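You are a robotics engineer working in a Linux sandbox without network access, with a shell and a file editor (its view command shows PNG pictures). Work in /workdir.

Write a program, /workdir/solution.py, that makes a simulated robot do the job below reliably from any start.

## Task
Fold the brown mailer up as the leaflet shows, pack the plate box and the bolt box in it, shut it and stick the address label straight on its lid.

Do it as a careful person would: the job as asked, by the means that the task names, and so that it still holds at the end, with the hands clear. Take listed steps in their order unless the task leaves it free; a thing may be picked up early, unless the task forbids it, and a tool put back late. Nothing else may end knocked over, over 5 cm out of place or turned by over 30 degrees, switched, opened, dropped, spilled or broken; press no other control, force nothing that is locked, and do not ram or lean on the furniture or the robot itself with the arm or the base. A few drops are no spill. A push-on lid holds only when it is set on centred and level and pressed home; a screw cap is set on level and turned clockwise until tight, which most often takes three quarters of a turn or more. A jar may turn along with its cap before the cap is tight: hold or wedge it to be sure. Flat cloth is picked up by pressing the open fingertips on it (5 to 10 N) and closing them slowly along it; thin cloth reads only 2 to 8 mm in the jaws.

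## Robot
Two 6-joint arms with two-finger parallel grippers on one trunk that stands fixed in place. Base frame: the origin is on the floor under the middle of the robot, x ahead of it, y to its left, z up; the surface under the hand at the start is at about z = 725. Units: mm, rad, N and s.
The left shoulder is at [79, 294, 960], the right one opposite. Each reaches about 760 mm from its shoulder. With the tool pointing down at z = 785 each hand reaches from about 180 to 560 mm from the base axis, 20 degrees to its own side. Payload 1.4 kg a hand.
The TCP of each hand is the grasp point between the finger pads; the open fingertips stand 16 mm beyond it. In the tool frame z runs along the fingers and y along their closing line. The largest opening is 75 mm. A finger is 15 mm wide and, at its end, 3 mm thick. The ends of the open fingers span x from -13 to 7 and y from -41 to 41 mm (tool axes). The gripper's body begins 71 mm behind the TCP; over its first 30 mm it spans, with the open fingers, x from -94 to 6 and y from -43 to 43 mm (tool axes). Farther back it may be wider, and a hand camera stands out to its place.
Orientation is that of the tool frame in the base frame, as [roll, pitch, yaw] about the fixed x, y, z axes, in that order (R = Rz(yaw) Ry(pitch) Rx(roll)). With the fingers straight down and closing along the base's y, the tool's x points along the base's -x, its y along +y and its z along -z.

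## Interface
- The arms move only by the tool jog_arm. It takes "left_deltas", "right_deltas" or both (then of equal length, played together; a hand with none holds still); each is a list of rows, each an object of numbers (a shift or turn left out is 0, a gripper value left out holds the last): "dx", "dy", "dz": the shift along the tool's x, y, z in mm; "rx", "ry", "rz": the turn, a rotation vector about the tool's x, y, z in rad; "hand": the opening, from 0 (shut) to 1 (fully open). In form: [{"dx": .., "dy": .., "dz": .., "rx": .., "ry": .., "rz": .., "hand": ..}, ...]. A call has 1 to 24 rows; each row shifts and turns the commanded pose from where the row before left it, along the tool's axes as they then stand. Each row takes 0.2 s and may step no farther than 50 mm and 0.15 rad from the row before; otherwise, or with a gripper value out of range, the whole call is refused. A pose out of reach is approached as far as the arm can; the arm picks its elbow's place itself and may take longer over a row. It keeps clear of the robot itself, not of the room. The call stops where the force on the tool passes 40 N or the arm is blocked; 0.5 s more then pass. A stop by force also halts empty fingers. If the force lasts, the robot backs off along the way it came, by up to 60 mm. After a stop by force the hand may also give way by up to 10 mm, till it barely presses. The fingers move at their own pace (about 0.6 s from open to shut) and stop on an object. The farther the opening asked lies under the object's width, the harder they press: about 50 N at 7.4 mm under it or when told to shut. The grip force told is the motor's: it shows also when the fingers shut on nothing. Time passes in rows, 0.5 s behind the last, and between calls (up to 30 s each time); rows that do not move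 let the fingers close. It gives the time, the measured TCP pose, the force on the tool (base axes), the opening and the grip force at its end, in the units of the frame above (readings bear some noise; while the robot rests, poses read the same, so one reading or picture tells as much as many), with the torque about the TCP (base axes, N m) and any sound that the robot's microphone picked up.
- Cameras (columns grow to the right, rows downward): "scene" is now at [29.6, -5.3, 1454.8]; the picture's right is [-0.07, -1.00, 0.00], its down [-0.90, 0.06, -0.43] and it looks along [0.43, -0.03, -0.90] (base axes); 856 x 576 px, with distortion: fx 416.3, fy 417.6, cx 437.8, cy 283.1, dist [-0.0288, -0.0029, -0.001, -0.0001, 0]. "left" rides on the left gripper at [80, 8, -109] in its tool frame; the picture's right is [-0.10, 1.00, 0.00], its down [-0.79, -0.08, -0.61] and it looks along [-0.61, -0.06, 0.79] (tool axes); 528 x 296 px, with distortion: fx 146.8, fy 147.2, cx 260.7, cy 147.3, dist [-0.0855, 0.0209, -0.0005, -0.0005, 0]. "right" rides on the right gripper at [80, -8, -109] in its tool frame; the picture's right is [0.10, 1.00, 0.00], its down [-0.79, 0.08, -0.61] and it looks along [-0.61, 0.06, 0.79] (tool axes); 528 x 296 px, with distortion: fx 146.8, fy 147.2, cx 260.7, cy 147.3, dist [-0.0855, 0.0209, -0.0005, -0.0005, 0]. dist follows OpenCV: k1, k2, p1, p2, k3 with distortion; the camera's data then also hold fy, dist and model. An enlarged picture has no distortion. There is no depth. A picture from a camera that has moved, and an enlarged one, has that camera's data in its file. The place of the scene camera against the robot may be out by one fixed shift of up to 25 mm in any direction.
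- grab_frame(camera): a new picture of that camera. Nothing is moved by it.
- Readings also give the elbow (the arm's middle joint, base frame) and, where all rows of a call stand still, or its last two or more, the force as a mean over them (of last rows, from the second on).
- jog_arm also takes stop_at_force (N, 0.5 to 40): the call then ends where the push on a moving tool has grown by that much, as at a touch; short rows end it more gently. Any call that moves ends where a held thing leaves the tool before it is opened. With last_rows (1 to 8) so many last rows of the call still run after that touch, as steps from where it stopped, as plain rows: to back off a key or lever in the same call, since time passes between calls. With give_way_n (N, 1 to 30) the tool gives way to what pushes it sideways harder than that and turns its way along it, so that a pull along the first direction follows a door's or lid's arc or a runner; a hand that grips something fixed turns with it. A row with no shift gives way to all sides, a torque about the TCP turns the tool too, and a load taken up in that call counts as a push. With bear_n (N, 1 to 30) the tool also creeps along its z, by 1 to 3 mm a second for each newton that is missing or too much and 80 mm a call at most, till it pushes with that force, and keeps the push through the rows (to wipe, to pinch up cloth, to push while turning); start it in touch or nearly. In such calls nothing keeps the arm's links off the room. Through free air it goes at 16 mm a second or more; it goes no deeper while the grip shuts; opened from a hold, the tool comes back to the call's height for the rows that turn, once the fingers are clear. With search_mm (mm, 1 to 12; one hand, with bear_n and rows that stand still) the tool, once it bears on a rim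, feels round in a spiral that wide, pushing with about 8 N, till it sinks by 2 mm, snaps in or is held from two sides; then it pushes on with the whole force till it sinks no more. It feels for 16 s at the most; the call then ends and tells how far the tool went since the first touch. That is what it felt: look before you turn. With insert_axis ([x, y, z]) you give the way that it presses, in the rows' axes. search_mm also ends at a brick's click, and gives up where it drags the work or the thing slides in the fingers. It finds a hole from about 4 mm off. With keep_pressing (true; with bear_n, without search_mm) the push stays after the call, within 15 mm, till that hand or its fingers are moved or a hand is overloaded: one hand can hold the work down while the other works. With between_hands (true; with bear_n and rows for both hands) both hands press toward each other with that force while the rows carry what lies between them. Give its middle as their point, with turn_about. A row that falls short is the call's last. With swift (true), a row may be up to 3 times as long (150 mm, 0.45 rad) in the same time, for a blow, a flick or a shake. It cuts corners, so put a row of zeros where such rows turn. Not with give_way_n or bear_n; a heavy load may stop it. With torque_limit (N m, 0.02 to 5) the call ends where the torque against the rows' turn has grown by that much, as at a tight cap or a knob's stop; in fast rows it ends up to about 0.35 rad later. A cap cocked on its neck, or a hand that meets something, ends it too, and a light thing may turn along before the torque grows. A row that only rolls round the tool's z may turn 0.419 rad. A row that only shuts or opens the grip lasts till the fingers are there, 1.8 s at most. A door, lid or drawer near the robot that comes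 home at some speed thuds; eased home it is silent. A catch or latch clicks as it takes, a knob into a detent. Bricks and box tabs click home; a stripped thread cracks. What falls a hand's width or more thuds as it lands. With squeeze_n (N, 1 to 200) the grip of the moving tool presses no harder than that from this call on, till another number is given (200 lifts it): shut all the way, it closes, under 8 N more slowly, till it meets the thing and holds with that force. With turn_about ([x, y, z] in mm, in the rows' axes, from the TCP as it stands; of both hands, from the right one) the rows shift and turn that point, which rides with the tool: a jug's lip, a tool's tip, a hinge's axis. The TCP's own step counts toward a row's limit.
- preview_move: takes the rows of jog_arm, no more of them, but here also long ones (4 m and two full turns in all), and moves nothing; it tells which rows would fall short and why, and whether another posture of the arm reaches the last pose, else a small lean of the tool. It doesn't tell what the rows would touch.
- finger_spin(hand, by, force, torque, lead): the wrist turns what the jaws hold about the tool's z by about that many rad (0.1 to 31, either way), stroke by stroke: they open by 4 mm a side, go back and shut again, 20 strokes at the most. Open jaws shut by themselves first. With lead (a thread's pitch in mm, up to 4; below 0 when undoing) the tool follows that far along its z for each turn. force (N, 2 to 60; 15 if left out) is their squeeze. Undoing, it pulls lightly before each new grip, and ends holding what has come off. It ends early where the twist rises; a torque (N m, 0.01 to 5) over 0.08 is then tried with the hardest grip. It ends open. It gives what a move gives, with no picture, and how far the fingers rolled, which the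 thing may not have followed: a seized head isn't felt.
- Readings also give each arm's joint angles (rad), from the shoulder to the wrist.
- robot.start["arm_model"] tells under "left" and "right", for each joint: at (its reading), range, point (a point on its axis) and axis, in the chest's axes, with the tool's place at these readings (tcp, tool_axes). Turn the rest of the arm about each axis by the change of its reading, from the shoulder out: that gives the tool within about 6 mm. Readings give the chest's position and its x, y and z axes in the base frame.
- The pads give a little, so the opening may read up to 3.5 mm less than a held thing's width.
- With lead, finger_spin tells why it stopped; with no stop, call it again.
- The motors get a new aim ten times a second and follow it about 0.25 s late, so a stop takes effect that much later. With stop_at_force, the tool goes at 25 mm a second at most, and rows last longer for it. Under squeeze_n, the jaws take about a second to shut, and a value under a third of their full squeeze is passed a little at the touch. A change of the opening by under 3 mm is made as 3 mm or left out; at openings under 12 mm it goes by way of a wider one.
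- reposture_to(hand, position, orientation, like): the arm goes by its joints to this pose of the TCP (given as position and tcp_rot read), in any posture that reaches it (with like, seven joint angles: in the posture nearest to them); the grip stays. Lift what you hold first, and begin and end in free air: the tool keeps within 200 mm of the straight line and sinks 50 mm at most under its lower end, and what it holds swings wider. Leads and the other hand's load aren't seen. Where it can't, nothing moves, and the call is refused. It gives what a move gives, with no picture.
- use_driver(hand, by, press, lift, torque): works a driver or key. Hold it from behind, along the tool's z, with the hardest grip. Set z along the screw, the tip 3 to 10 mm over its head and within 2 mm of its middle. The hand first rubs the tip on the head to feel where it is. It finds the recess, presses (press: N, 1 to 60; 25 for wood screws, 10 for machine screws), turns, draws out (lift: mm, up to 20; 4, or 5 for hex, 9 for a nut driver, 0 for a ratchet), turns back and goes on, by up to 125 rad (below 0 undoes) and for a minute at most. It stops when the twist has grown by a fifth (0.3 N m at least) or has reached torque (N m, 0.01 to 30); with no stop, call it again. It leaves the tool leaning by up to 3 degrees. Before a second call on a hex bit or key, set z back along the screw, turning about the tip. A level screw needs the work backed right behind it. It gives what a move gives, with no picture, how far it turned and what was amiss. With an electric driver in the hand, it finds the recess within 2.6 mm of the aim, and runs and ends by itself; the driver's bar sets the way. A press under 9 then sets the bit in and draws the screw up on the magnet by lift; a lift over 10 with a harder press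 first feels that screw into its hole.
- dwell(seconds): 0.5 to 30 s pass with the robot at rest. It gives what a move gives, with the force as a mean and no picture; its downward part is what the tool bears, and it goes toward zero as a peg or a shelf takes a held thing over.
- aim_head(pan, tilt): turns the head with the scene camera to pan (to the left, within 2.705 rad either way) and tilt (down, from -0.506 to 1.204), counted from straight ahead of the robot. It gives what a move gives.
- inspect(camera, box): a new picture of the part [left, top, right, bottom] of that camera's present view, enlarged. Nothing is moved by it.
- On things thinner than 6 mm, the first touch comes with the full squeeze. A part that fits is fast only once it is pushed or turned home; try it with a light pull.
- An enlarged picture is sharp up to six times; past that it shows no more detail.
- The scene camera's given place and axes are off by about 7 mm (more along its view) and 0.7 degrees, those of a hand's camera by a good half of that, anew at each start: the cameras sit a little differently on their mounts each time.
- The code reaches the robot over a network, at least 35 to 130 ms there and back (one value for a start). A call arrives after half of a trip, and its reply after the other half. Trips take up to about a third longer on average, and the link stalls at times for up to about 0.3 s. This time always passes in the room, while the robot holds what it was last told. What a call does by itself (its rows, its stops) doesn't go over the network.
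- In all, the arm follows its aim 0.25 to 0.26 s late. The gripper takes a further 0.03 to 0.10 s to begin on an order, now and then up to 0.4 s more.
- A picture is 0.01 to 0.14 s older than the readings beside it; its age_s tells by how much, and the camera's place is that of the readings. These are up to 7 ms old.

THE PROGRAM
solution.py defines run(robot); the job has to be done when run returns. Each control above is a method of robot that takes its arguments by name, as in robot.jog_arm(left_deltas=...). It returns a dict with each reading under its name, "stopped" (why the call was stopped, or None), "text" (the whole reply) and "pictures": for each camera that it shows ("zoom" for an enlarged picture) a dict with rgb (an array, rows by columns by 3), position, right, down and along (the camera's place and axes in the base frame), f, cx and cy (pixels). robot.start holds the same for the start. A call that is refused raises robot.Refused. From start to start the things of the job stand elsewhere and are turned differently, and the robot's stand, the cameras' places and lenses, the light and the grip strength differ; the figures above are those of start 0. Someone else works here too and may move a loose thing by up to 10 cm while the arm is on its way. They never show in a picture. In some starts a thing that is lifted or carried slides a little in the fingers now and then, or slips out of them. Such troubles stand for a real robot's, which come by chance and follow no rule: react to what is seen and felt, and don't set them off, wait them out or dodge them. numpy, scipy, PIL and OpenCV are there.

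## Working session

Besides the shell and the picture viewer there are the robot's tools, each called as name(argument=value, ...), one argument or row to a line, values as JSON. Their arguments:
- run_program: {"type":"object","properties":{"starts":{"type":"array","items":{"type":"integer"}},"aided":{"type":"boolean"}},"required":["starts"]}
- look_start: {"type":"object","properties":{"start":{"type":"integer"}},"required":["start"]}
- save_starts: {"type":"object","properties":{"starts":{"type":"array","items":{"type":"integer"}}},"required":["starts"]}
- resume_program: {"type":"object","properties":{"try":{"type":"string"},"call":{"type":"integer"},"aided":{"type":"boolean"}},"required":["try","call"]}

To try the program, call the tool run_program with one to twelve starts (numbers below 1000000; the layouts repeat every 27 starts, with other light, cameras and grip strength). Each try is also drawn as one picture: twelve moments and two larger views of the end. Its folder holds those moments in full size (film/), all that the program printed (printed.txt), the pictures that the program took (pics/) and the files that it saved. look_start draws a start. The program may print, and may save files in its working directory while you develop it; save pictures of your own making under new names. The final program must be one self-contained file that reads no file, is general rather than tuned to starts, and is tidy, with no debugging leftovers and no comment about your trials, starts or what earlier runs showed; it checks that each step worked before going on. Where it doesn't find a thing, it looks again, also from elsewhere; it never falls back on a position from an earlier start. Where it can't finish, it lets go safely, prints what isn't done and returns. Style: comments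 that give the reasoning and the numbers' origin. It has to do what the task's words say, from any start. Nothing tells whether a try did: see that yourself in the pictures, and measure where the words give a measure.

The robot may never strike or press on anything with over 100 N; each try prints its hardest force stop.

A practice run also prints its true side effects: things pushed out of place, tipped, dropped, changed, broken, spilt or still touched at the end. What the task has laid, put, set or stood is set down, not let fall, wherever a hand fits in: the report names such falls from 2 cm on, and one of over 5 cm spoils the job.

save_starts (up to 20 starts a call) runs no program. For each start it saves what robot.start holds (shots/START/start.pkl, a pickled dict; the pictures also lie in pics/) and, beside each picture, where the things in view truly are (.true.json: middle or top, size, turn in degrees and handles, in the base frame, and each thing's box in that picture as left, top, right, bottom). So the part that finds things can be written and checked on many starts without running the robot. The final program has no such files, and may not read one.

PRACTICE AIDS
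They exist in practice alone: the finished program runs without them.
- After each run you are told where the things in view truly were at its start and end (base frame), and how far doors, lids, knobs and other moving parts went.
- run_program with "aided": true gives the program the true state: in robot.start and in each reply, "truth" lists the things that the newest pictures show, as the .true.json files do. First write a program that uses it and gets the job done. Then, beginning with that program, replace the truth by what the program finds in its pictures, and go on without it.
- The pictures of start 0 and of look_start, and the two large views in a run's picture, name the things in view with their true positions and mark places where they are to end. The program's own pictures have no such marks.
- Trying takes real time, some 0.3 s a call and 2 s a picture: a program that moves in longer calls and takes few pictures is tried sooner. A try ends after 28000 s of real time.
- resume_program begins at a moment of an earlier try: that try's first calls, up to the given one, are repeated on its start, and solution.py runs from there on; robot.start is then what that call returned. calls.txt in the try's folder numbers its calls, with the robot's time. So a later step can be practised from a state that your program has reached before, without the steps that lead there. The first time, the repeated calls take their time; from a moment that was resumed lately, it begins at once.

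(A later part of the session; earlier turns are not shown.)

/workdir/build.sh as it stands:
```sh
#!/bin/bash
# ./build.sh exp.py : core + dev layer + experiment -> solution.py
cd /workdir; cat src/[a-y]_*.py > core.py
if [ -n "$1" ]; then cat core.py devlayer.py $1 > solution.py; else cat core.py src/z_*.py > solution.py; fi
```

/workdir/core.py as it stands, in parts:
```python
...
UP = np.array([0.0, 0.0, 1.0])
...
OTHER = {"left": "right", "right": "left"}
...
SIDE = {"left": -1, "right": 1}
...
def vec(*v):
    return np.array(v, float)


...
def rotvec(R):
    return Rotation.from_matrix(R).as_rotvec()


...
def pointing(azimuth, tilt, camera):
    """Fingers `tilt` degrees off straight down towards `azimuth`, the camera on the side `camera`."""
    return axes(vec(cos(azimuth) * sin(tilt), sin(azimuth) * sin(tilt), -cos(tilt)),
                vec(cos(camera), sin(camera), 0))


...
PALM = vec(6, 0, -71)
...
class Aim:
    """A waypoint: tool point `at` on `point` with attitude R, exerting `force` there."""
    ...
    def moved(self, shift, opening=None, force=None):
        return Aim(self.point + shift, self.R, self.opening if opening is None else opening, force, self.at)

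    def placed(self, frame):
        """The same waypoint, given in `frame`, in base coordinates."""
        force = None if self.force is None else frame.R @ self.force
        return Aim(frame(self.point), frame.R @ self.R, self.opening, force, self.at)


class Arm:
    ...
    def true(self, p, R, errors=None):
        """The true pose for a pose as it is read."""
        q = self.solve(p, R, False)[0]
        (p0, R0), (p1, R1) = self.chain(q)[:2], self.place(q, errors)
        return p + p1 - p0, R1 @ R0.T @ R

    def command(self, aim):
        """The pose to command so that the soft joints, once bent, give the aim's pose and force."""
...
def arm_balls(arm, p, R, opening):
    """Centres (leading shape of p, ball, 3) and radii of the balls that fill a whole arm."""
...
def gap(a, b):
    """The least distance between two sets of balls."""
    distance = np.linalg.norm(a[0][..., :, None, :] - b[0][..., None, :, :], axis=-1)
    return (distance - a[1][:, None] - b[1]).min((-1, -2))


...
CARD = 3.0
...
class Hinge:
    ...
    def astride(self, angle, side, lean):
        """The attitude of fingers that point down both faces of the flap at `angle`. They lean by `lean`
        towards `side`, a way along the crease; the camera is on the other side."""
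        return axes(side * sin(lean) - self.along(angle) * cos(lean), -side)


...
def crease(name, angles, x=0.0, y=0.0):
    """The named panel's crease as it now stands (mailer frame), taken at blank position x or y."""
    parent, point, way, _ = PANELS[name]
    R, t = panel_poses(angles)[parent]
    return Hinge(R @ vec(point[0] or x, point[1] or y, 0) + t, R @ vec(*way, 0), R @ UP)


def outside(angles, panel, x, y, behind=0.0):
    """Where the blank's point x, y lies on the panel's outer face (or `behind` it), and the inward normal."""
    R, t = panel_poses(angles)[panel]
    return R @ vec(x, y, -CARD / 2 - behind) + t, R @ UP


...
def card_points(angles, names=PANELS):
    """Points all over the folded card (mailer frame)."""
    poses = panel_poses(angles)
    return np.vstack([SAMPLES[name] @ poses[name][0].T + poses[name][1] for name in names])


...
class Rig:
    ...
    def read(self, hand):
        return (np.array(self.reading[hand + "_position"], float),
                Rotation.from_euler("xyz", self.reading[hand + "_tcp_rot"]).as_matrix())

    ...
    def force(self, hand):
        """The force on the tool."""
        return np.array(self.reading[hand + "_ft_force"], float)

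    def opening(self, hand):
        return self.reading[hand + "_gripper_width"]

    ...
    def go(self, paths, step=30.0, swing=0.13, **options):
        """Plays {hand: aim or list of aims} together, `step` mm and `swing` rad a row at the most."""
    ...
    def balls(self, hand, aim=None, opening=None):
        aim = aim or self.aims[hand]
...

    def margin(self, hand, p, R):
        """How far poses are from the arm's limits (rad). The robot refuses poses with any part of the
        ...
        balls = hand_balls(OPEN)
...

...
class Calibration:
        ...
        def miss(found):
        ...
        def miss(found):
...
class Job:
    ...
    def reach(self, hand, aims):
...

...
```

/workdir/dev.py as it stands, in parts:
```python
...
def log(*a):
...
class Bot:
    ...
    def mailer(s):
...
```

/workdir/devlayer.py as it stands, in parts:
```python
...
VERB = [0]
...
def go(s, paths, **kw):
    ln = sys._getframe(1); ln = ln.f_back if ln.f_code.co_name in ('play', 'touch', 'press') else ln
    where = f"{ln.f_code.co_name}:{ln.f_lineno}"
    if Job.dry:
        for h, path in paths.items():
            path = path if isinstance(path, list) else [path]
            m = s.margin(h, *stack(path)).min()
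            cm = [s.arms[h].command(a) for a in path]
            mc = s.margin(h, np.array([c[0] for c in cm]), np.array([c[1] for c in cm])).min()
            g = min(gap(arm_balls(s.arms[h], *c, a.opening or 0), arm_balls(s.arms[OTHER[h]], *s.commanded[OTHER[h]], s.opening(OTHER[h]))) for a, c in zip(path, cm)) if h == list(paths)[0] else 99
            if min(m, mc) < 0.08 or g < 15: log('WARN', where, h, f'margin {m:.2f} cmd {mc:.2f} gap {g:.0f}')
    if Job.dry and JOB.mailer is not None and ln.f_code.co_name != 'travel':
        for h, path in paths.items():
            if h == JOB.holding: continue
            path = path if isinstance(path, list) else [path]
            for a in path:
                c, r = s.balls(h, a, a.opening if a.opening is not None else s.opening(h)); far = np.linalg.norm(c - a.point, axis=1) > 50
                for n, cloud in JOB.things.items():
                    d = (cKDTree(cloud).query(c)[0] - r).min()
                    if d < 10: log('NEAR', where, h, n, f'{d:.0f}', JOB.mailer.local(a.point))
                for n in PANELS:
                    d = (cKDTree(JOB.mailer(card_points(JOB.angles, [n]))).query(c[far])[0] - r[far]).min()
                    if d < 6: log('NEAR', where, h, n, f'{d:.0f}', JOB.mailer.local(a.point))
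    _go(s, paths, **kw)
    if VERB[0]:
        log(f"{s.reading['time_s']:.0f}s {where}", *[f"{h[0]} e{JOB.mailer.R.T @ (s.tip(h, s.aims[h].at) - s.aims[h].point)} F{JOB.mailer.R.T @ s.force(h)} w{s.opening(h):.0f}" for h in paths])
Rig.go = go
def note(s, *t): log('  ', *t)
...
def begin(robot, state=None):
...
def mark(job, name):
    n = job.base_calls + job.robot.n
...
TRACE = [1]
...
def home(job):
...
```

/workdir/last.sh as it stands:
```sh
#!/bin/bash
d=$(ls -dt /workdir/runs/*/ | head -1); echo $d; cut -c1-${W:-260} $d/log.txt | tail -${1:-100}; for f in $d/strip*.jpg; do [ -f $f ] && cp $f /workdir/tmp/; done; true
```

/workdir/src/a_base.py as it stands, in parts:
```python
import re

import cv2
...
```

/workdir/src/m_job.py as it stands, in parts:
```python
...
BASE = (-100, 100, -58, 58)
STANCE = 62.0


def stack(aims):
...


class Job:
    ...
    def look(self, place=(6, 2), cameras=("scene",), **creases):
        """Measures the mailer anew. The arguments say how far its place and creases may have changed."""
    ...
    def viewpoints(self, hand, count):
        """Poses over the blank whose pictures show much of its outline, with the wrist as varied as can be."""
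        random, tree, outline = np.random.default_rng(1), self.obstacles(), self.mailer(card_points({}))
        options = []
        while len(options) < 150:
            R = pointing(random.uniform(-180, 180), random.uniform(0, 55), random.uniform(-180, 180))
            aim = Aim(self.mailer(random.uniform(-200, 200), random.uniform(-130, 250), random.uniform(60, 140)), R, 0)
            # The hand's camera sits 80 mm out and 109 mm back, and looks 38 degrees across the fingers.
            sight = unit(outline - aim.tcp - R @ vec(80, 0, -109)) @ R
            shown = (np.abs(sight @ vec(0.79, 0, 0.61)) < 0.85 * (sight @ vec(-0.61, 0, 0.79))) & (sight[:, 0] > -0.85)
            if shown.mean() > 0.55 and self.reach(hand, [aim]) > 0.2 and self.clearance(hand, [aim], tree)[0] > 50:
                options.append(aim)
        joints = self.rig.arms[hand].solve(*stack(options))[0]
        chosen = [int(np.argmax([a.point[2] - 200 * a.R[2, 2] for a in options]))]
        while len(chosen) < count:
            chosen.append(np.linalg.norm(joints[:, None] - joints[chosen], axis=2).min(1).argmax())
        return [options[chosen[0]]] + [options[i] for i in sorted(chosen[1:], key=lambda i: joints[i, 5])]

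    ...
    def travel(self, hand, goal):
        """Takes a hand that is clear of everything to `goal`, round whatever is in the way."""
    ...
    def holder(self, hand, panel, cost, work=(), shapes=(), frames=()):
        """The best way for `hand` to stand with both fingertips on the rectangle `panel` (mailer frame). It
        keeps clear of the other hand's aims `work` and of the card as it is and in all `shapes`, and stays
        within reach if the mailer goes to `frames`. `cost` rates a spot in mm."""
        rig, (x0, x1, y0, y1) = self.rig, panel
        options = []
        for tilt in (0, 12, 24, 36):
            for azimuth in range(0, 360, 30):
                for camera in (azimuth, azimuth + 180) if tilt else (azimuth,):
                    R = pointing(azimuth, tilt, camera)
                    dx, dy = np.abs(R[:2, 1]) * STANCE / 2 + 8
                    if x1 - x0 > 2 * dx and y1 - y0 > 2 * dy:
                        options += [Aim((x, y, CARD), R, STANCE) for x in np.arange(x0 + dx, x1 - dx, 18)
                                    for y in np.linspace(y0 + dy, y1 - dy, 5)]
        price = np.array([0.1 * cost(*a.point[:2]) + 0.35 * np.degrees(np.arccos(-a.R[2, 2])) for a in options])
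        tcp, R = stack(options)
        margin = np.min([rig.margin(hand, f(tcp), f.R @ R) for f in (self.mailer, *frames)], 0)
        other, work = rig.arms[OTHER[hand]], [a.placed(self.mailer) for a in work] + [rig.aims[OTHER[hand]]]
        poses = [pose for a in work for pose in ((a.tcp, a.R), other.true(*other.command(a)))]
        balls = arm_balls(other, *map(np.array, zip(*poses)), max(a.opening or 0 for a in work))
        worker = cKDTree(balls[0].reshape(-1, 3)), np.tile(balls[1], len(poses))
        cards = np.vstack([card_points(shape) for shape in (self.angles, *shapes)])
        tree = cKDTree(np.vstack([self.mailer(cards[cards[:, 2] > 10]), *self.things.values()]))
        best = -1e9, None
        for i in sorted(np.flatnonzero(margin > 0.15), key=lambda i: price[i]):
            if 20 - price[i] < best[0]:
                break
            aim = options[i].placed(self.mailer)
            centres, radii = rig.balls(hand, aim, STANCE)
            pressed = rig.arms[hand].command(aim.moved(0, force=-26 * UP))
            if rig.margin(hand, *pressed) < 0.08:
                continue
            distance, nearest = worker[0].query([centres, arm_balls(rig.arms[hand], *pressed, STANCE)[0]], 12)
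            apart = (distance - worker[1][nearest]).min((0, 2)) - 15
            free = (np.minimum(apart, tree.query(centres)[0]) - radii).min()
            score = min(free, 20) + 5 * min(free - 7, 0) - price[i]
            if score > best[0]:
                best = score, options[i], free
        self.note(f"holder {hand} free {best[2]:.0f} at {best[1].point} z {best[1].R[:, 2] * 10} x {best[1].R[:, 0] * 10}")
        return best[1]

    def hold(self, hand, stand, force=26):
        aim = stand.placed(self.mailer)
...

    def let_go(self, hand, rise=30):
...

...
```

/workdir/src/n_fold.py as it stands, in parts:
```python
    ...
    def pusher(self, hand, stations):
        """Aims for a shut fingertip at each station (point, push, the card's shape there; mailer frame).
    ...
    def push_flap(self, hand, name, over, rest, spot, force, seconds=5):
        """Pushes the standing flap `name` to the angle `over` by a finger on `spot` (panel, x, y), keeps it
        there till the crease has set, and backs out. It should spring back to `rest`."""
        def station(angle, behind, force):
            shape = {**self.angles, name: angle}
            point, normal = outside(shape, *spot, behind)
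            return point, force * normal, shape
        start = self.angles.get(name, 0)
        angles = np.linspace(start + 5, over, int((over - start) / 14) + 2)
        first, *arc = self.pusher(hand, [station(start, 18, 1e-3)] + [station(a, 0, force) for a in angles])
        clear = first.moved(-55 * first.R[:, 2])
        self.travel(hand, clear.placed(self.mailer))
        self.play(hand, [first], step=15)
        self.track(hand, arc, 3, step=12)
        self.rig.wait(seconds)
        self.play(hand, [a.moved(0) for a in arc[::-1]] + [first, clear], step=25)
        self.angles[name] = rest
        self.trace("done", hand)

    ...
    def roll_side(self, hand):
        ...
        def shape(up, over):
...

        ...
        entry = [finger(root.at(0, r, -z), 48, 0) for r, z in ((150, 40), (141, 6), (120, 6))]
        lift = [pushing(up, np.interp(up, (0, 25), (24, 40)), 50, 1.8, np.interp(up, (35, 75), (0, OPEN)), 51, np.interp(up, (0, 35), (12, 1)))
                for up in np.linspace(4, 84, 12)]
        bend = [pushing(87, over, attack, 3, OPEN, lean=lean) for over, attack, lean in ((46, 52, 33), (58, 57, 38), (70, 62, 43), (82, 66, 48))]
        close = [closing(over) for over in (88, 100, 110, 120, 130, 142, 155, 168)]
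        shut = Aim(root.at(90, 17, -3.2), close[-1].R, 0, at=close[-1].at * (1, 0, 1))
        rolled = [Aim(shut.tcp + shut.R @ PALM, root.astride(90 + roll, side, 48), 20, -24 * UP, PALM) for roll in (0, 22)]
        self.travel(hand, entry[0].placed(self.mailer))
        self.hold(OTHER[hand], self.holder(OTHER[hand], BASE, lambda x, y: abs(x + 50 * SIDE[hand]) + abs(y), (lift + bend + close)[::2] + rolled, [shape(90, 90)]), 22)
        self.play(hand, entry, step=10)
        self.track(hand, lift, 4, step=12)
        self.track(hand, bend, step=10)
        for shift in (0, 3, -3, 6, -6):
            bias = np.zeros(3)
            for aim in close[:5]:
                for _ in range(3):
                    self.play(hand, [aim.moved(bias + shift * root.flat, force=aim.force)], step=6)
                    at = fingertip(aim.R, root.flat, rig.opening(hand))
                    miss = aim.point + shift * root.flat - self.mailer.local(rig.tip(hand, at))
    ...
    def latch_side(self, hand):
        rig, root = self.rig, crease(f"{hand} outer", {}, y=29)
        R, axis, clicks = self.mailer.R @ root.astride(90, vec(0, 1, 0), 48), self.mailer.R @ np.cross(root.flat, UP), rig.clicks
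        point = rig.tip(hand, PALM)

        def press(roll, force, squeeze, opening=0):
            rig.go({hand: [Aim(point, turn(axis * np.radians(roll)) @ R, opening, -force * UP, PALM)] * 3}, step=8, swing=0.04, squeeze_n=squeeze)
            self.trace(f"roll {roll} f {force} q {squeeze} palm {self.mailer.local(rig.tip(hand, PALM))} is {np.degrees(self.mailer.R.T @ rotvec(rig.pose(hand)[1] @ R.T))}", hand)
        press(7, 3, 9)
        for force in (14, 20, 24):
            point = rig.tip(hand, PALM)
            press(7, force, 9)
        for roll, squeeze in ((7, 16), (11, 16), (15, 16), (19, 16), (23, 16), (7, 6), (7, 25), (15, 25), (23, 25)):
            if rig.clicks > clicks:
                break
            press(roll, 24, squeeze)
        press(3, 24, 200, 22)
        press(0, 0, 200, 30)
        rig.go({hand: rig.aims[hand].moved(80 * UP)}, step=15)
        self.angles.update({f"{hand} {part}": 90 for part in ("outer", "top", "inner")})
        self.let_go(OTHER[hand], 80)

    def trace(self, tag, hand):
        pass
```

```bash
cd /workdir; python3 - <<'E'
s=open('src/m_job.py').read()
old=s[s.index("            distance, nearest = worker[0].query("):s.index("        return best[1]\n\n    def hold(")]
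new='''            distance, nearest = worker[0].query([centres, arm_balls(rig.arms[hand], *pressed, STANCE)[0]], 12)
            apart = ((distance - worker[1][nearest]).min((0, 2)) - radii).min() - 3
            free = (tree.query([centres, centres + 25 * UP])[0] - radii).min() - 5
            score = sum(min(room, 20) / 2 + 5 * min(room - 7, 0) for room in (apart, free)) - price[i]
            if score > best[0]:
                best = score, options[i], free, apart
        self.note(f"holder {hand} free {best[2]:.0f} apart {best[3]:.0f} at {best[1].point} z {best[1].R[:, 2] * 10} x {best[1].R[:, 0] * 10}")
'''
s=s.replace(old,new)
s=s.replace('''                for camera in (azimuth, azimuth + 180) if tilt else (azimuth,):
                    R = pointing''','''                for camera in (azimuth, azimuth + 180) if tilt else (azimuth,):
                    R = pointing''')
s=s.replace("for azimuth in range(0, 360, 30):","for azimuth in range(0, 360, 15):")
open('src/m_job.py','w').write(s)
s=open('src/n_fold.py').read()
s=s.replace('''[shape(90, 90)]), 22)
''','''[shape(90, 90)]), 22)
        self.look(place=(6, 2))
''')
open('src/n_fold.py','w').write(s)
s=open('devlayer.py').read()
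s=s.replace('''F{JOB.mailer.R.T @ s.force(h)} w{s.opening(h):.0f}" for h in paths])''','''F{JOB.mailer.R.T @ s.force(h)} w{s.opening(h):.0f}" + (f" lag{s.commanded[h][0] - s.read(h)[0]}{np.degrees(rotvec(s.commanded[h][1] @ s.read(h)[1].T))} q{np.degrees(s.reading[h + '_joint angles'])}" if VERB[0] > 1 else '') for h in paths if h != JOB.holding])''')
open('devlayer.py','w').write(s)
E
cat > exp.py <<'E'
@guarded
def run(robot):
    job = begin(robot, '/workdir/runs/080_start10/latched.pkl'); rig = job.rig; TRACE[0] = 0; DEC[0] = 1; ONLY[0] = 'right (inner|outer|wall|.* ear)'
    home(job)
    job.look(place=(6, 3), right_inner=8, right_top=8)
    TRACE[0] = 1; VERB[0] = 2 * (not job.dry)
    job.roll_side('right')
    VERB[0] = 0
    mark(job, 'shut')
    job.latch_side('right')
    home(job)
    job.look(place=(6, 3))
    mark(job, 'latched')
E
./build.sh exp.py; python3 dry.py 10 'WARN|holder|attempt [0-9][0-9]|pusher|NEAR' | sort | uniq -c | sort -rn | head -20
```

```text
     12 NEAR latch_side:1287 right right back ear -3 [105. -35.  77.]
      9 NEAR latch_side:1287 right right back ear -4 [105. -35.  77.]
      9 NEAR latch_side:1283 right right back ear -3 [105. -35.  77.]
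      6 NEAR latch_side:1287 right right back ear -1 [105. -35.  77.]
      3 NEAR latch_side:1289 right right wing -2 [105. -35.  77.]
      3 NEAR latch_side:1288 right right wing 2 [105. -35.  77.]
      3 NEAR latch_side:1280 right right back ear -3 [105. -35.  77.]
      3 NEAR hold:994 left lid -1 [-34.  14.   3.]
      3 NEAR hold:994 left left top -0 [-34.  14.   3.]
      3 NEAR hold:994 left left outer 5 [-34.  14.   3.]
      3 NEAR hold:994 left left inner -0 [-34.  14.   3.]
      3 NEAR hold:994 left left back ear 5 [-34.  14.   3.]
      2 NEAR roll_side:1269 right right wing 3 [105.  29.  18.]
      1 dry ok 39 calls 90 s; cpu 7.2
      1 WARN travel:943 right margin 0.08 cmd 0.11 gap 342
      1 WARN travel:943 right margin 0.08 cmd 0.10 gap 354
      1 WARN travel:943 left margin 0.05 cmd 0.10 gap 253
      1 WARN latch_side:1288 right margin 0.57 cmd 0.07 gap 86
      1 NEAR track:1066 right right wing 1 [102.  29. 116.]
      1 NEAR track:1066 right right wing -2 [ 88.  29. 114.]
```

```bash
cd /workdir; python3 dry.py 10 'holder'; cp exp.py tmp/exp_side2.py; cat > exp.py <<'E'
@guarded
def run(robot):
    job = begin(robot, '/workdir/runs/080_start10/latched.pkl'); rig = job.rig
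    home(job)
    cards = card_points(job.angles); tree = cKDTree(job.mailer(cards[cards[:, 2] > 10]))
    root = crease('right outer', {}, y=29)
    work = [Aim(vec(105, -35, 70), root.astride(90 + roll, vec(0, 1, 0), 48), 20, -24 * UP, PALM).placed(job.mailer) for roll in (0, 22)]
    o = rig.arms['right']
    wb = [arm_balls(o, *pose, 20) for a in work for pose in ((a.tcp, a.R), o.true(*o.command(a)))]
    for x in (-70, -50, -30):
      for tilt, az, cam in ((0, 0, 180), (0, 0, 0), (12, 0, 180), (24, 0, 180), (24, 0, 0), (12, 90, 270), (24, 90, 270), (24, 45, 180), (24, -20, 160), (0, 0, 270)):
        a = Aim(vec(x, -10, 3), pointing(az, tilt, cam), 62).placed(job.mailer)
        c, r = b = rig.balls('left', a, 62)
        pressed = rig.arms['left'].command(a.moved(0, force=-26 * UP))
        pb = arm_balls(rig.arms['left'], *pressed, 62)
        log('X', x, tilt, az, cam, f"free {(tree.query(c)[0] - r).min():.0f} margin {job.reach('left', [a]):.2f} {rig.margin('left', *pressed):.2f} gaps", np.array([gap(b, wb[0]), gap(pb, wb[1]), gap(b, wb[2]), gap(pb, wb[3])]))
E
./build.sh exp.py; python3 dry.py 10 'X '
```

```text
   holder left free -6 apart 10 at [-34.  14.   3.] z [ 4.  4. -8.] x [-6. -6. -6.]
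dry ok 39 calls 90 s; cpu 7.0
X -70 0 0 180 free -0 margin 0.95 1.06 gaps [ 22.  47. -24.  -2.]
X -70 0 0 0 free -6 margin 0.14 0.13 gaps [25. 49. -8.  5.]
X -70 12 0 180 free -2 margin 0.97 0.98 gaps [49. 79. 11. 34.]
X -70 24 0 180 free -4 margin 0.90 0.91 gaps [ 70. 104.  28.  56.]
X -70 24 0 0 free -9 margin 0.32 0.31 gaps [68. 96. 19. 46.]
X -70 12 90 270 free -7 margin 0.87 0.55 gaps [65. 91. 19. 44.]
X -70 24 90 270 free -7 margin 0.64 0.11 gaps [46. 74.  9. 27.]
X -70 24 45 180 free -6 margin 0.81 0.52 gaps [47. 83.  5. 34.]
X -70 24 -20 160 free -17 margin 0.51 0.52 gaps [ 60. 100.  31.  51.]
X -70 0 0 270 free -20 margin 0.90 1.02 gaps [ 80. 103.  38.  57.]
X -50 0 0 180 free 1 margin 0.92 1.05 gaps [  4.  29. -40. -19.]
X -50 0 0 0 free -5 margin 0.09 0.08 gaps [ 6. 38. -9. -0.]
X -50 12 0 180 free -0 margin 1.02 1.03 gaps [30. 64. -8. 18.]
X -50 24 0 180 free -2 margin 0.95 0.96 gaps [50. 90. 16. 44.]
X -50 24 0 0 free -18 margin 0.26 0.25 gaps [50. 81.  1. 32.]
X -50 12 90 270 free -6 margin 0.84 0.53 gaps [46. 73.  1. 25.]
X -50 24 90 270 free 1 margin 0.61 0.09 gaps [25. 54. -7.  7.]
X -50 24 45 180 free -6 margin 0.86 0.51 gaps [ 24.  62. -16.  14.]
X -50 24 -20 160 free -15 margin 0.57 0.58 gaps [42. 86. 16. 40.]
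X -50 0 0 270 free -21 margin 0.87 0.98 gaps [62. 86. 24. 42.]
X -30 0 0 180 free 3 margin 0.88 1.02 gaps [-13.  12. -48. -35.]
X -30 0 0 0 free -4 margin 0.04 0.03 gaps [-11.  30. -18.   0.]
X -30 12 0 180 free 1 margin 1.06 1.07 gaps [ 11.  47. -25.  -1.]
X -30 24 0 180 free -0 margin 1.00 1.01 gaps [31. 78.  7. 34.]
X -30 24 0 0 free -14 margin 0.20 0.19 gaps [ 33.  68. -14.  20.]
X -30 12 90 270 free -5 margin 0.81 0.50 gaps [ 27.  56. -17.   7.]
X -30 24 90 270 free 19 margin 0.59 0.08 gaps [  6.  34. -27. -13.]
X -30 24 45 180 free -6 margin 0.91 0.49 gaps [  2.  42. -33.  -7.]
X -30 24 -20 160 free -14 margin 0.62 0.63 gaps [23. 74. -1. 30.]
X -30 0 0 270 free -22 margin 0.84 0.95 gaps [44. 70. 11. 27.]
dry ok 3 calls 10 s; cpu 0.3
```

```bash
cd /workdir; python3 - <<'E'
s=open('src/m_job.py').read()
a=s.index("        options = []\n        for tilt in (0, 12, 24, 36):")
b=s.index("        tcp, R = stack(options)")
s=s[:a]+'''        options = []
        for stance, tilt, azimuth in itertools.product((62, 36), (0, 12, 24, 36), range(0, 360, 15)):
            for camera in (azimuth, azimuth + 180) if tilt else (azimuth,):
                R = pointing(azimuth, tilt, camera)
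                dx, dy = np.abs(R[:2, 1]) * stance / 2 + 8
                if x1 - x0 > 2 * dx and y1 - y0 > 2 * dy:
                    options += [Aim((x, y, CARD), R, stance) for x in np.arange(x0 + dx, x1 - dx, 15)
                                for y in np.linspace(y0 + dy, y1 - dy, 5)]
        price = np.array([0.1 * cost(*a.point[:2]) + 0.35 * np.degrees(np.arccos(-a.R[2, 2])) - 0.2 * a.opening for a in options])
'''+s[b:]
s=s.replace("centres, radii = rig.balls(hand, aim, STANCE)","centres, radii = rig.balls(hand, aim, aim.opening)").replace("*pressed, STANCE)[0]]","*pressed, aim.opening)[0]]").replace("STANCE = 62.0\n","")
s=s.replace('''at {best[1].point} z''','''w {best[1].opening} at {best[1].point} z''')
open('src/m_job.py','w').write(s)
s=open('src/a_base.py').read()
s=s.replace("import re\n","import itertools\nimport re\n",1)
open('src/a_base.py','w').write(s)
E
cp tmp/exp_side2.py exp.py; ./build.sh exp.py;  python3 dry.py 10 'holder|WARN'
```

```text
WARN travel:943 right margin 0.08 cmd 0.10 gap 354
   holder left free 0 apart 12 w 36 at [-49.   0.   3.] z [ 3.  3. -9.] x [-6. -6. -4.]
WARN travel:943 left margin 0.05 cmd 0.10 gap 255
WARN latch_side:1287 right margin 0.57 cmd 0.07 gap 74
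WARN travel:943 left margin 0.04 cmd 0.09 gap 20
WARN travel:943 right margin 0.08 cmd 0.11 gap 342
dry ok 39 calls 89 s; cpu 16.2
```

```bash
cd /workdir; python3 - <<'E'
s=open('src/n_fold.py').read()
old=s[s.index("        press(3, 24, 200, 22)"):s.index("    def trace(self")]
new='''        press(3, 24, 200, 22)
        self.angles.update({f"{hand} outer": 90, f"{hand} top": 82, f"{hand} inner": 97})
        press(3, 16, 200, 4)
        press(8, 16, 200, 4)
        self.release(OTHER[hand])
        self.holding = hand

    def release(self, hand):
        aim = self.rig.aims[hand]
        if aim.at is PALM:
            R = self.mailer.R @ crease(f"{hand} outer", {}).astride(90, vec(0, 1, 0), 48)
            self.rig.go({hand: [Aim(aim.point, R, 30, force * UP, PALM) for force in (-16, -16, -16, 0)]}, step=8)
        self.let_go(hand, 80)
        self.travel(hand, self.home(hand))

'''
s=s.replace(old,new)
s=s.replace('''        self.hold(OTHER[hand], self.holder(OTHER[hand], BASE, lambda x, y: abs(x + 50 * SIDE[hand])''','''        if not self.holding:
            self.hold(OTHER[hand], self.holder(OTHER[hand], BASE, lambda x, y: abs(x + 50 * SIDE[hand])''')
s=s.replace("        if aim.at is PALM:","        if np.array_equal(aim.at, PALM):")
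open('src/n_fold.py','w').write(s)
s=open('src/m_job.py').read()
s=s.replace("itertools.product((62, 36), (0, 12, 24, 36), range(0, 360, 15))","itertools.product((62,), (0, 12, 24, 36), range(0, 360, 30))").replace(" - 0.2 * a.opening for a in options"," for a in options")
open('src/m_job.py','w').write(s)
E
cat > exp.py <<'E'
@guarded
def run(robot):
    job = begin(robot, '/workdir/runs/080_start10/shut.pkl'); rig = job.rig; TRACE[0] = 0; DEC[0] = 1; ONLY[0] = 'right (inner|outer|wall|.* ear)'
    job.latch_side('left')
    job.look(place=(6, 3), right_inner=8, right_top=8)
    mark(job, 'first')
    TRACE[0] = 1; VERB[0] = 2 * (not job.dry)
    job.roll_side('right')
    VERB[0] = 0
    mark(job, 'shut')
    job.latch_side('right')
    job.release('right')
    job.look(place=(6, 3))
    mark(job, 'latched')
E
./build.sh exp.py;  python3 dry.py 10 'holder|WARN'
```

```text
WARN travel:943 right margin 0.08 cmd 0.10 gap 52
WARN latch_side:1288 right margin 0.57 cmd 0.07 gap 88
WARN travel:943 right margin 0.08 cmd 0.11 gap 342
dry ok 55 calls 110 s; cpu 1.5
```

resume_program(
  try="080_start10",
  call=338,
  aided=true,
)

```text
start 10: the program ran to its end; ended at 792 s after 81 calls; force stops 0; side effects: kit box right side is still touched; kit box right inner is still touched; kit box left side is still touched; kit box left inner is still touched; kit box right dust is still touched; kit box right roll is still touched; picture: runs/083_start10/film.png
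truly, at the start (base frame, mm): brown mailer middle [394.0, 21.0, 726.0], turned -90.0 degrees; plate box middle [336.0, 366.0, 735.0], turned -179.0 degrees; brown mailer inside top [398.0, 21.0, 728.0], turned -90.0 degrees; bolt box middle [536.0, 351.0, 734.0], turned 176.0 degrees; address label middle [570.0, -256.0, 800.0], turned -124.0 degrees; brown mailer left inner wall middle [394.0, 230.0, 726.0], turned to 0.0 degrees (shut 90.0, open 0.0); brown mailer left wall top middle [394.0, 196.0, 726.0], turned to 0.0 degrees (shut 90.0, open 0.0); brown mailer left outer wall middle [394.0, 161.0, 726.0], turned to 0.0 degrees (shut 90.0, open 0.0); brown mailer right front ear middle [302.0, -111.0, 726.0], turned to -0.0 degrees (shut 90.0, open 0.0); brown mailer front wall middle [301.0, 21.0, 726.0], turned to 0.0 degrees (shut 90.0, open 0.0); brown mailer left front ear middle [302.0, 153.0, 726.0], turned to -0.0 degrees (shut 90.0, open 0.0); brown mailer left back ear middle [486.0, 153.0, 726.0], turned to 0.0 degrees (shut 90.0, open 0.0); brown mailer right outer wall middle [394.0, -119.0, 726.0], turned to 0.0 degrees (shut 90.0, open 0.0); brown mailer right wall top middle [393.0, -154.0, 726.0], turned to 0.0 degrees (shut 90.0, open 0.0); brown mailer right inner wall middle [393.0, -188.0, 726.0], turned to 0.0 degrees (shut 90.0, open 0.0); brown mailer right back ear middle [485.0, -112.0, 726.0], turned to 0.0 degrees (shut 90.0, open 0.0)
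truly, at the end (base frame, mm): brown mailer middle [395.0, 14.0, 727.0], turned -97.0 degrees; plate box middle [336.0, 366.0, 735.0], turned -179.0 degrees; brown mailer inside top [399.0, 13.0, 729.0], turned -97.0 degrees; bolt box middle [536.0, 351.0, 734.0], turned 176.0 degrees; address label middle [570.0, -256.0, 800.0], turned -124.0 degrees; brown mailer right outer wall middle [382.0, -93.0, 759.0], turned to 90.4 degrees (shut 90.0, open 0.0); brown mailer right inner wall middle [383.0, -87.0, 761.0], turned to 105.9 degrees (shut 90.0, open 0.0); brown mailer left back ear middle [442.0, 114.0, 760.0], turned to 90.0 degrees (shut 90.0, open 0.0); brown mailer left outer wall middle [407.0, 121.0, 759.0], turned to 90.4 degrees (shut 90.0, open 0.0); brown mailer left inner wall middle [406.0, 115.0, 760.0], turned to 93.7 degrees (shut 90.0, open 0.0); brown mailer right back ear middle [418.0, -94.0, 760.0], turned to 90.0 degrees (shut 90.0, open 0.0); brown mailer right wall top middle [382.0, -90.0, 791.0], turned to 74.2 degrees (shut 90.0, open 0.0); brown mailer left wall top middle [406.0, 118.0, 790.0], turned to 86.7 degrees (shut 90.0, open 0.0); brown mailer right front ear middle [347.0, -86.0, 758.0], turned to 90.0 degrees (shut 90.0, open 0.0); brown mailer left front ear middle [371.0, 122.0, 758.0], turned to 90.0 degrees (shut 90.0, open 0.0); brown mailer right lid wing middle [438.0, -85.0, 855.0], turned to 99.2 degrees (shut 90.0, open 0.0)
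truly, parts that move: brown mailer left inner wall turns from 90 (shut) to 0 (open) degrees: 0 at the start, 0 to 130.7 on the way, 93.7 at the end; brown mailer left wall top turns from 90 (shut) to 0 (open) degrees: 0 at the start, 0 to 86.8 on the way, 86.7 at the end; brown mailer left outer wall turns from 90 (shut) to 0 (open) degrees: 0 at the start, 0 to 90.4 on the way, 90.4 at the end; brown mailer right front ear turns from 90 (shut) to 0 (open) degrees: -0 at the start, -0 to 90.1 on the way, 90 at the end; brown mailer front wall turns from 90 (shut) to 0 (open) degrees: 0 at the start, 0 to 86.9 on the way, 86.7 at the end; brown mailer left front ear turns from 90 (shut) to 0 (open) degrees: -0 at the start, -0 to 90.3 on the way, 90 at the end; brown mailer left back ear turns from 90 (shut) to 0 (open) degrees: 0 at the start, 0 to 91.8 on the way, 90 at the end; brown mailer right outer wall turns from 90 (shut) to 0 (open) degrees: 0 at the start, 0 to 90.5 on the way, 90.4 at the end
```

```bash
cd /workdir; W=170 ./last.sh | grep -v travel | sed 's/, 726.0. yaw//; s/ tilt 0//; s/\. / /g; s/  */ /g' | head -70
```

```text
/workdir/runs/083_start10/
720s heard: click, click
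 look share 0.78 moved [-0 0.] -0.2 front=86~0.5 back=85~0.7 left front ear=87~1.5 left back ear=92~1.5 left wing=8~1.1 left outer=90~1.5 left top=82~1.5 left inner=9
 true Lbe=90 Lfe=90 Linner=94 Louter=90 Ltop=87 Lwing=7 Rbe=90 Rfe=90 back=86 front=87 | err [-6 5.] 0.4 at [387.0, 14.0, 726.0]
MARK first call 16 (+338)
 look share 0.79 moved [0 0.] -0.0 front=86~0.4 back=85~0.7 left front ear=87~1.5 left back ear=92~1.5 left wing=8~1.1 left outer=90~1.5 left top=82~1.5 left inner=97~
 true Lbe=90 Lfe=90 Linner=94 Louter=90 Ltop=87 Lwing=7 Rinner=21 back=86 front=87 | err [-6 5.] 0.4 at [387.0, 14.0, 726.0]
743s roll_side:1249 r e[ 5 -2 0.] F[ 0 1 -0.] w0 lag[ 3 5 -1.][ 1 -0 -0.] q[ -7 36 0 148 -40 56 24.]
745s track:1065 r e[ 2 -2 -0.] F[1 0 0.] w0 lag[5 8 6.][ 2 -1 1.] q[ 1 16 0 147 -23 62 30.]
SNAP 2 745s miss [-2 2 0.] bias 2 w0 F[1 0 0.]: Rinner=37.8 Router=20.1 Rtop=8.4 | [387.0, 13.0 -98
747s track:1065 r e[ 3 -3 -2.] F[ 2 -1 1.] w37 lag[2 8 5.][ 2 -1 1.] q[ 9 12 0 145 -19 67 36.]
SNAP 3 747s miss [-1 3 2.] bias 2 w37 F[ 2 -1 1.]: Rbe=90.2 Rinner=44.6 Router=46.4 Rtop=10.7 | [387.0, 13.0 -98
749s track:1065 r e[11 -2 -8.] F[ 4 -1 4.] w75 lag[ 0 13 4.][ 2 -1 2.] q[ 17 17 0 142 -22 75 42.]
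SNAP 4 749s miss [-9 2 9.] bias 4 w75 F[ 4 -1 4.]: Rbe=90.2 Rfe=89.5 Rinner=58.0 Router=64.8 Rtop=13.0 | [388.0, 13.0 -98
750s track:1065 r e[ 6 -2 -5.] F[3 1 2.] w75 lag[-8 5 -6.][0 1 1.] q[ 25 17 0 144 -26 90 45.]
SNAP 5 750s miss [-6 2 5.] bias -1 w75 F[3 1 2.]: Rbe=90.2 Rfe=89.5 Rinner=65.6 Router=73.8 Rtop=13.0 | [388.0, 13.0 -98
752s track:1065 r e[ 8 -9 -11.] F[ 0 -2 2.] w75 lag[-5 -2 -8.][-1 1 0.] q[ 35 21 0 145 -32 108 45.]
SNAP 6 752s miss [-8 9 10.] bias -7 w75 F[ 0 -2 2.]: Rbe=90.2 Rfe=89.5 Rinner=95.2 Router=68.6 Rtop=12.0 | [388.0, 13.0 -98
753s roll_side:1256 r e[ 14 -11 -10.] F[ 3 -1 4.] w56 lag[ -7 0 -11.][-1 2 1.] q[ 36 22 0 144 -32 110 46.]
SNAP 7 753s miss [-14 11 10.] bias [-11 0 5.] w56 F[ 3 -1 4.]: Rbe=100.1 Rfe=89.5 Rinner=107.3 Router=69.7 Rtop=8.4 | [388.0, 13.0 -98
754s roll_side:1256 r e[ 21 -12 -16.] F[ 2 -2 3.] w56 lag[-5 6 -5.][1 2 1.] q[ 38 23 0 142 -28 111 47.]
SNAP 8 754s miss [-10 12 11.] bias [-15 0 8.] w56 F[ 2 -2 3.]: Rbe=96.3 Rfe=89.5 Rinner=106.9 Router=73.7 Rtop=8.5 | [388.0, 13.0 -98
756s roll_side:1256 r e[ 23 -12 -18.] F[ 2 -0 1.] w56 lag[-5 8 -3.][1 1 1.] q[ 38 23 0 141 -27 112 47.]
SNAP 9 756s miss [-9 12 10.] bias [-15 0 8.] w56 F[ 2 -0 1.]: Rbe=96.3 Rfe=89.5 Rinner=106.0 Router=75.4 Rtop=8.5 | [388.0, 13.0 -98
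757s roll_side:1256 r e[ 17 -11 -13.] F[-0 -1 4.] w53 lag[-5 3 -7.][0 2 1.] q[ 40 24 0 139 -24 114 46.]
SNAP 10 757s miss [-3 11 5.] bias [-15 0 8.] w53 F[-0 -1 4.]: Rbe=96.3 Rfe=89.5 Rinner=103.5 Router=84.6 Rtop=8.0 | [388.0, 13.0 -98
758s roll_side:1256 r e[ 17 -12 -13.] F[ 1 -2 4.] w53 lag[-5 3 -7.][0 2 1.] q[ 40 24 0 139 -24 114 46.]
SNAP 11 758s miss [-2 12 5.] bias [-15 0 8.] w53 F[ 1 -2 4.]: Rbe=96.3 Rfe=89.5 Rinner=103.5 Router=84.6 Rtop=8.0 | [388.0, 13.0 -98
759s roll_side:1256 r e[ 17 -12 -13.] F[ 2 -1 3.] w53 lag[-5 3 -7.][0 2 1.] q[ 40 24 0 139 -24 114 46.]
SNAP 12 759s miss [-2 12 5.] bias [-15 0 8.] w53 F[ 2 -1 3.]: Rbe=96.3 Rfe=89.5 Rinner=103.5 Router=84.7 Rtop=8.0 | [388.0, 13.0 -98
760s roll_side:1256 r e[ 14 -11 -10.] F[ 2 -1 4.] w48 lag[-5 0 -9.][-1 2 1.] q[ 41 25 0 137 -22 116 45.]
SNAP 13 760s miss [ 1 11 2.] bias [-14 0 8.] w48 F[ 2 -1 4.]: Rbe=96.3 Rfe=90.0 Rinner=104.9 Router=90.4 Rtop=8.1 | [388.0, 13.0 -98
762s roll_side:1256 r e[ 13 -10 -8.] F[ 2 -1 3.] w43 lag[-3 2 -7.][-0 2 1.] q[ 42 26 0 135 -19 119 44.]
SNAP 14 762s miss [ 1 10 0.] bias [-13 0 8.] w43 F[ 2 -1 3.]: Rbe=96.3 Rfe=90.0 Rinner=112.0 Router=90.4 Rtop=8.9 | [388.0, 13.0 -98
763s roll_side:1256 r e[ 15 -10 -8.] F[ 0 -0 2.] w38 lag[ 1 6 -4.][1 1 1.] q[ 43 27 0 133 -15 122 43.]
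SNAP 15 763s miss [-2 10 -0.] bias [-14 0 8.] w38 F[ 0 -0 2.]: Rbe=89.3 Rfe=89.5 Rinner=125.3 Router=86.3 Rtop=7.8 | [388.0, 13.0 -98
764s roll_side:1256 r e[ 15 -10 -9.] F[ 2 -2 2.] w38 lag[ 0 7 -2.][1 1 1.] q[ 43 27 0 132 -14 122 43.]
SNAP 16 764s miss [-1 10 1.] bias [-15 0 8.] w38 F[ 2 -2 2.]: Rbe=89.3 Rfe=89.5 Rinner=125.8 Router=87.0 Rtop=7.8 | [388.0, 13.0 -98
766s roll_side:1267 r e[13 -4 8.] F[ 5 -7 10.] w18 lag[ 5 12 -8.][2 0 1.] q[ 44 31 0 128 -10 128 41.]
SNAP 17 766s closing w18 F[ 5 -7 10.]: Rbe=90.0 Rfe=90.1 Rinner=133.0 Router=90.5 Rtop=29.4 | [390.0, 14.0 -97
767s stopped in row 3 (right hand): the held thing left the tool; the commanded pose is now the measured one
769s roll_side:1269 r e[ 0 -2 0.] F[-0 1 8.] w13 lag[-31 -19 -30.][-3 8 1.] q[ 43 33 0 131 -18 125 38.]
SNAP 18 769s shut palm [105 -37 78.] w13 F[-0 1 8.]: Rbe=90.0 Rfe=90.0 Rinner=123.6 Router=90.4 Rtop=50.7 | [392.0, 12.0 -96
MARK shut call 55 (+338)
SNAP 19 771s roll 7 f 3 q 9 palm [102 -37 78.] is [-1 -4 -0.] w10 F[ 4 -1 5.]: Rbe=90.0 Rfe=90.0 Rinner=121.0 Router=90.4 Rtop=58.5 | [392.0, 12.0 -96
SNAP 20 773s roll 7 f 14 q 9 palm [103 -38 77.] is [-1 -4 -0.] w10 F[ 5 0 13.]: Rbe=90.0 Rfe=90.0 Rinner=120.3 Router=90.4 Rtop=59.3 | [392.0, 12.0 -9
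SNAP 21 775s roll 7 f 20 q 9 palm [103 -39 75.] is [-1 -5 -0.] w10 F[ 5 -1 22.]: Rbe=90.0 Rfe=90.0 Rinner=119.9 Router=90.4 Rtop=59.7 | [392.0, 12.0 -9
SNAP 22 777s roll 7 f 24 q 9 palm [103 -39 74.] is [-1 -5 -0.] w10 F[ 6 0 24.]: Rbe=90.0 Rfe=90.0 Rinner=119.7 Router=90.4 Rtop=59.9 | [391.0, 12.0 -9
SNAP 23 778s roll 7 f 24 q 16 palm [103 -39 74.] is [-1 -5 0.] w10 F[ 5 0 24.]: Rbe=90.0 Rfe=90.0 Rinner=119.6 Router=90.4 Rtop=60.0 | [391.0, 12.0 -
SNAP 24 780s roll 11 f 24 q 16 palm [101 -39 73.] is [-1 -8 -0.] w14 F[ 5 -1 24.]: Rbe=90.0 Rfe=90.0 Rinner=118.4 Router=90.4 Rtop=61.2 | [391.0, 12.0 
SNAP 25 782s roll 15 f 24 q 16 palm [ 99 -40 72.] is [ -0 -11 -0.] w16 F[ 3 1 22.]: Rbe=90.0 Rfe=90.0 Rinner=118.2 Router=90.4 Rtop=61.5 | [391.0, 12.0, 726.0] y
SNAP 26 783s roll 19 f 24 q 16 palm [ 97 -40 71.] is [ 0 -15 -0.] w19 F[ 4 -0 22.]: Rbe=90.0 Rfe=90.0 Rinner=117.9 Router=90.4 Rtop=61.8 | [391.0, 12.0, 726.0] y
SNAP 27 784s roll 23 f 24 q 16 palm [ 95 -39 70.] is [ 0 -18 -0.] w22 F[ 4 -0 20.]: Rbe=90.0 Rfe=90.0 Rinner=116.9 Router=90.4 Rtop=62.8 | [391.0, 12.0, 726.0] y
SNAP 28 786s roll 7 f 24 q 6 palm [105 -40 71.] is [ 0 -8 -0.] w14 F[ 1 0 23.]: Rbe=90.0 Rfe=90.0 Rinner=117.0 Router=90.4 Rtop=62.7 | [391.0, 12.0 -9
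SNAP 29 788s roll 7 f 24 q 25 palm [105 -40 71.] is [ 0 -7 -0.] w13 F[ 3 0 23.]: Rbe=90.0 Rfe=90.0 Rinner=117.0 Router=90.4 Rtop=62.7 | [391.0, 12.0 -
SNAP 30 789s roll 15 f 24 q 25 palm [ 99 -40 71.] is [ 1 -11 -0.] w16 F[ 7 -3 23.]: Rbe=90.0 Rfe=90.0 Rinner=111.1 Router=90.4 Rtop=68.9 | [391.0, 12.0, 726.0] y
792s stops so far: 1 stopped in row 4 (right hand): the arm was blocked; the commanded pose is now the measured one
CRASH Blocked('stopped in row 4 (right hand): the arm was blocked; the commanded pose is now the measured one') run:1469 latch_side:1287 press:1278 go:1361 go:443
SNAP 31 792s crash: Rbe=90.0 Rfe=90.0 Rinner=105.9 Router=90.4 Rtop=74.3 | [395.0, 14.0, 727.0] yaw -97 tilt 1
```

```bash
cd /workdir
python3 - <<'E'
s=open('src/n_fold.py').read()
old=s[s.index("        def station(angle, behind, force):"):s.index("        first, *arc = self.pusher(")]
new='''        start = self.angles.get(name, 0)
        way = np.sign(over - start)

        def station(angle, behind, force):
            shape = {**self.angles, name: angle}
            point, normal = outside(shape, *spot, behind if way > 0 else -behind - CARD)
            return point, way * force * normal, shape
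        angles = np.linspace(start + 5 * way, over, int(abs(over - start) / 14) + 2)
'''
s=s.replace(old,new)
open('src/n_fold.py','w').write(s)
E
cat > exp.py <<'E'
@guarded
def run(robot):
    job = begin(robot, '/workdir/runs/083_start10/first.pkl'); rig = job.rig; TRACE[0] = 1; DEC[0] = 1; ONLY[0] = 'right (inner|outer|wall|lid)'
    job.angles['right wing'] = 30
    job.push_flap('right', 'right wing', -15, 0, ('right wing', 135, 195), 1.2, 4)
    mark(job, 'first')
    job.roll_side('right')
    mark(job, 'shut')
    job.latch_side('right')
    job.look(place=(6, 3))
    mark(job, 'latched')
E
./build.sh exp.py;  python3 dry.py 10 'holder|WARN|pusher'
```

```text
   pusher cost 0 100/39/18 100/39/18 100/39/18 100/39/18 100/39/18 100/39/18
WARN latch_side:1290 right margin 0.57 cmd 0.07 gap 80
dry ok 39 calls 87 s; cpu 1.5
```

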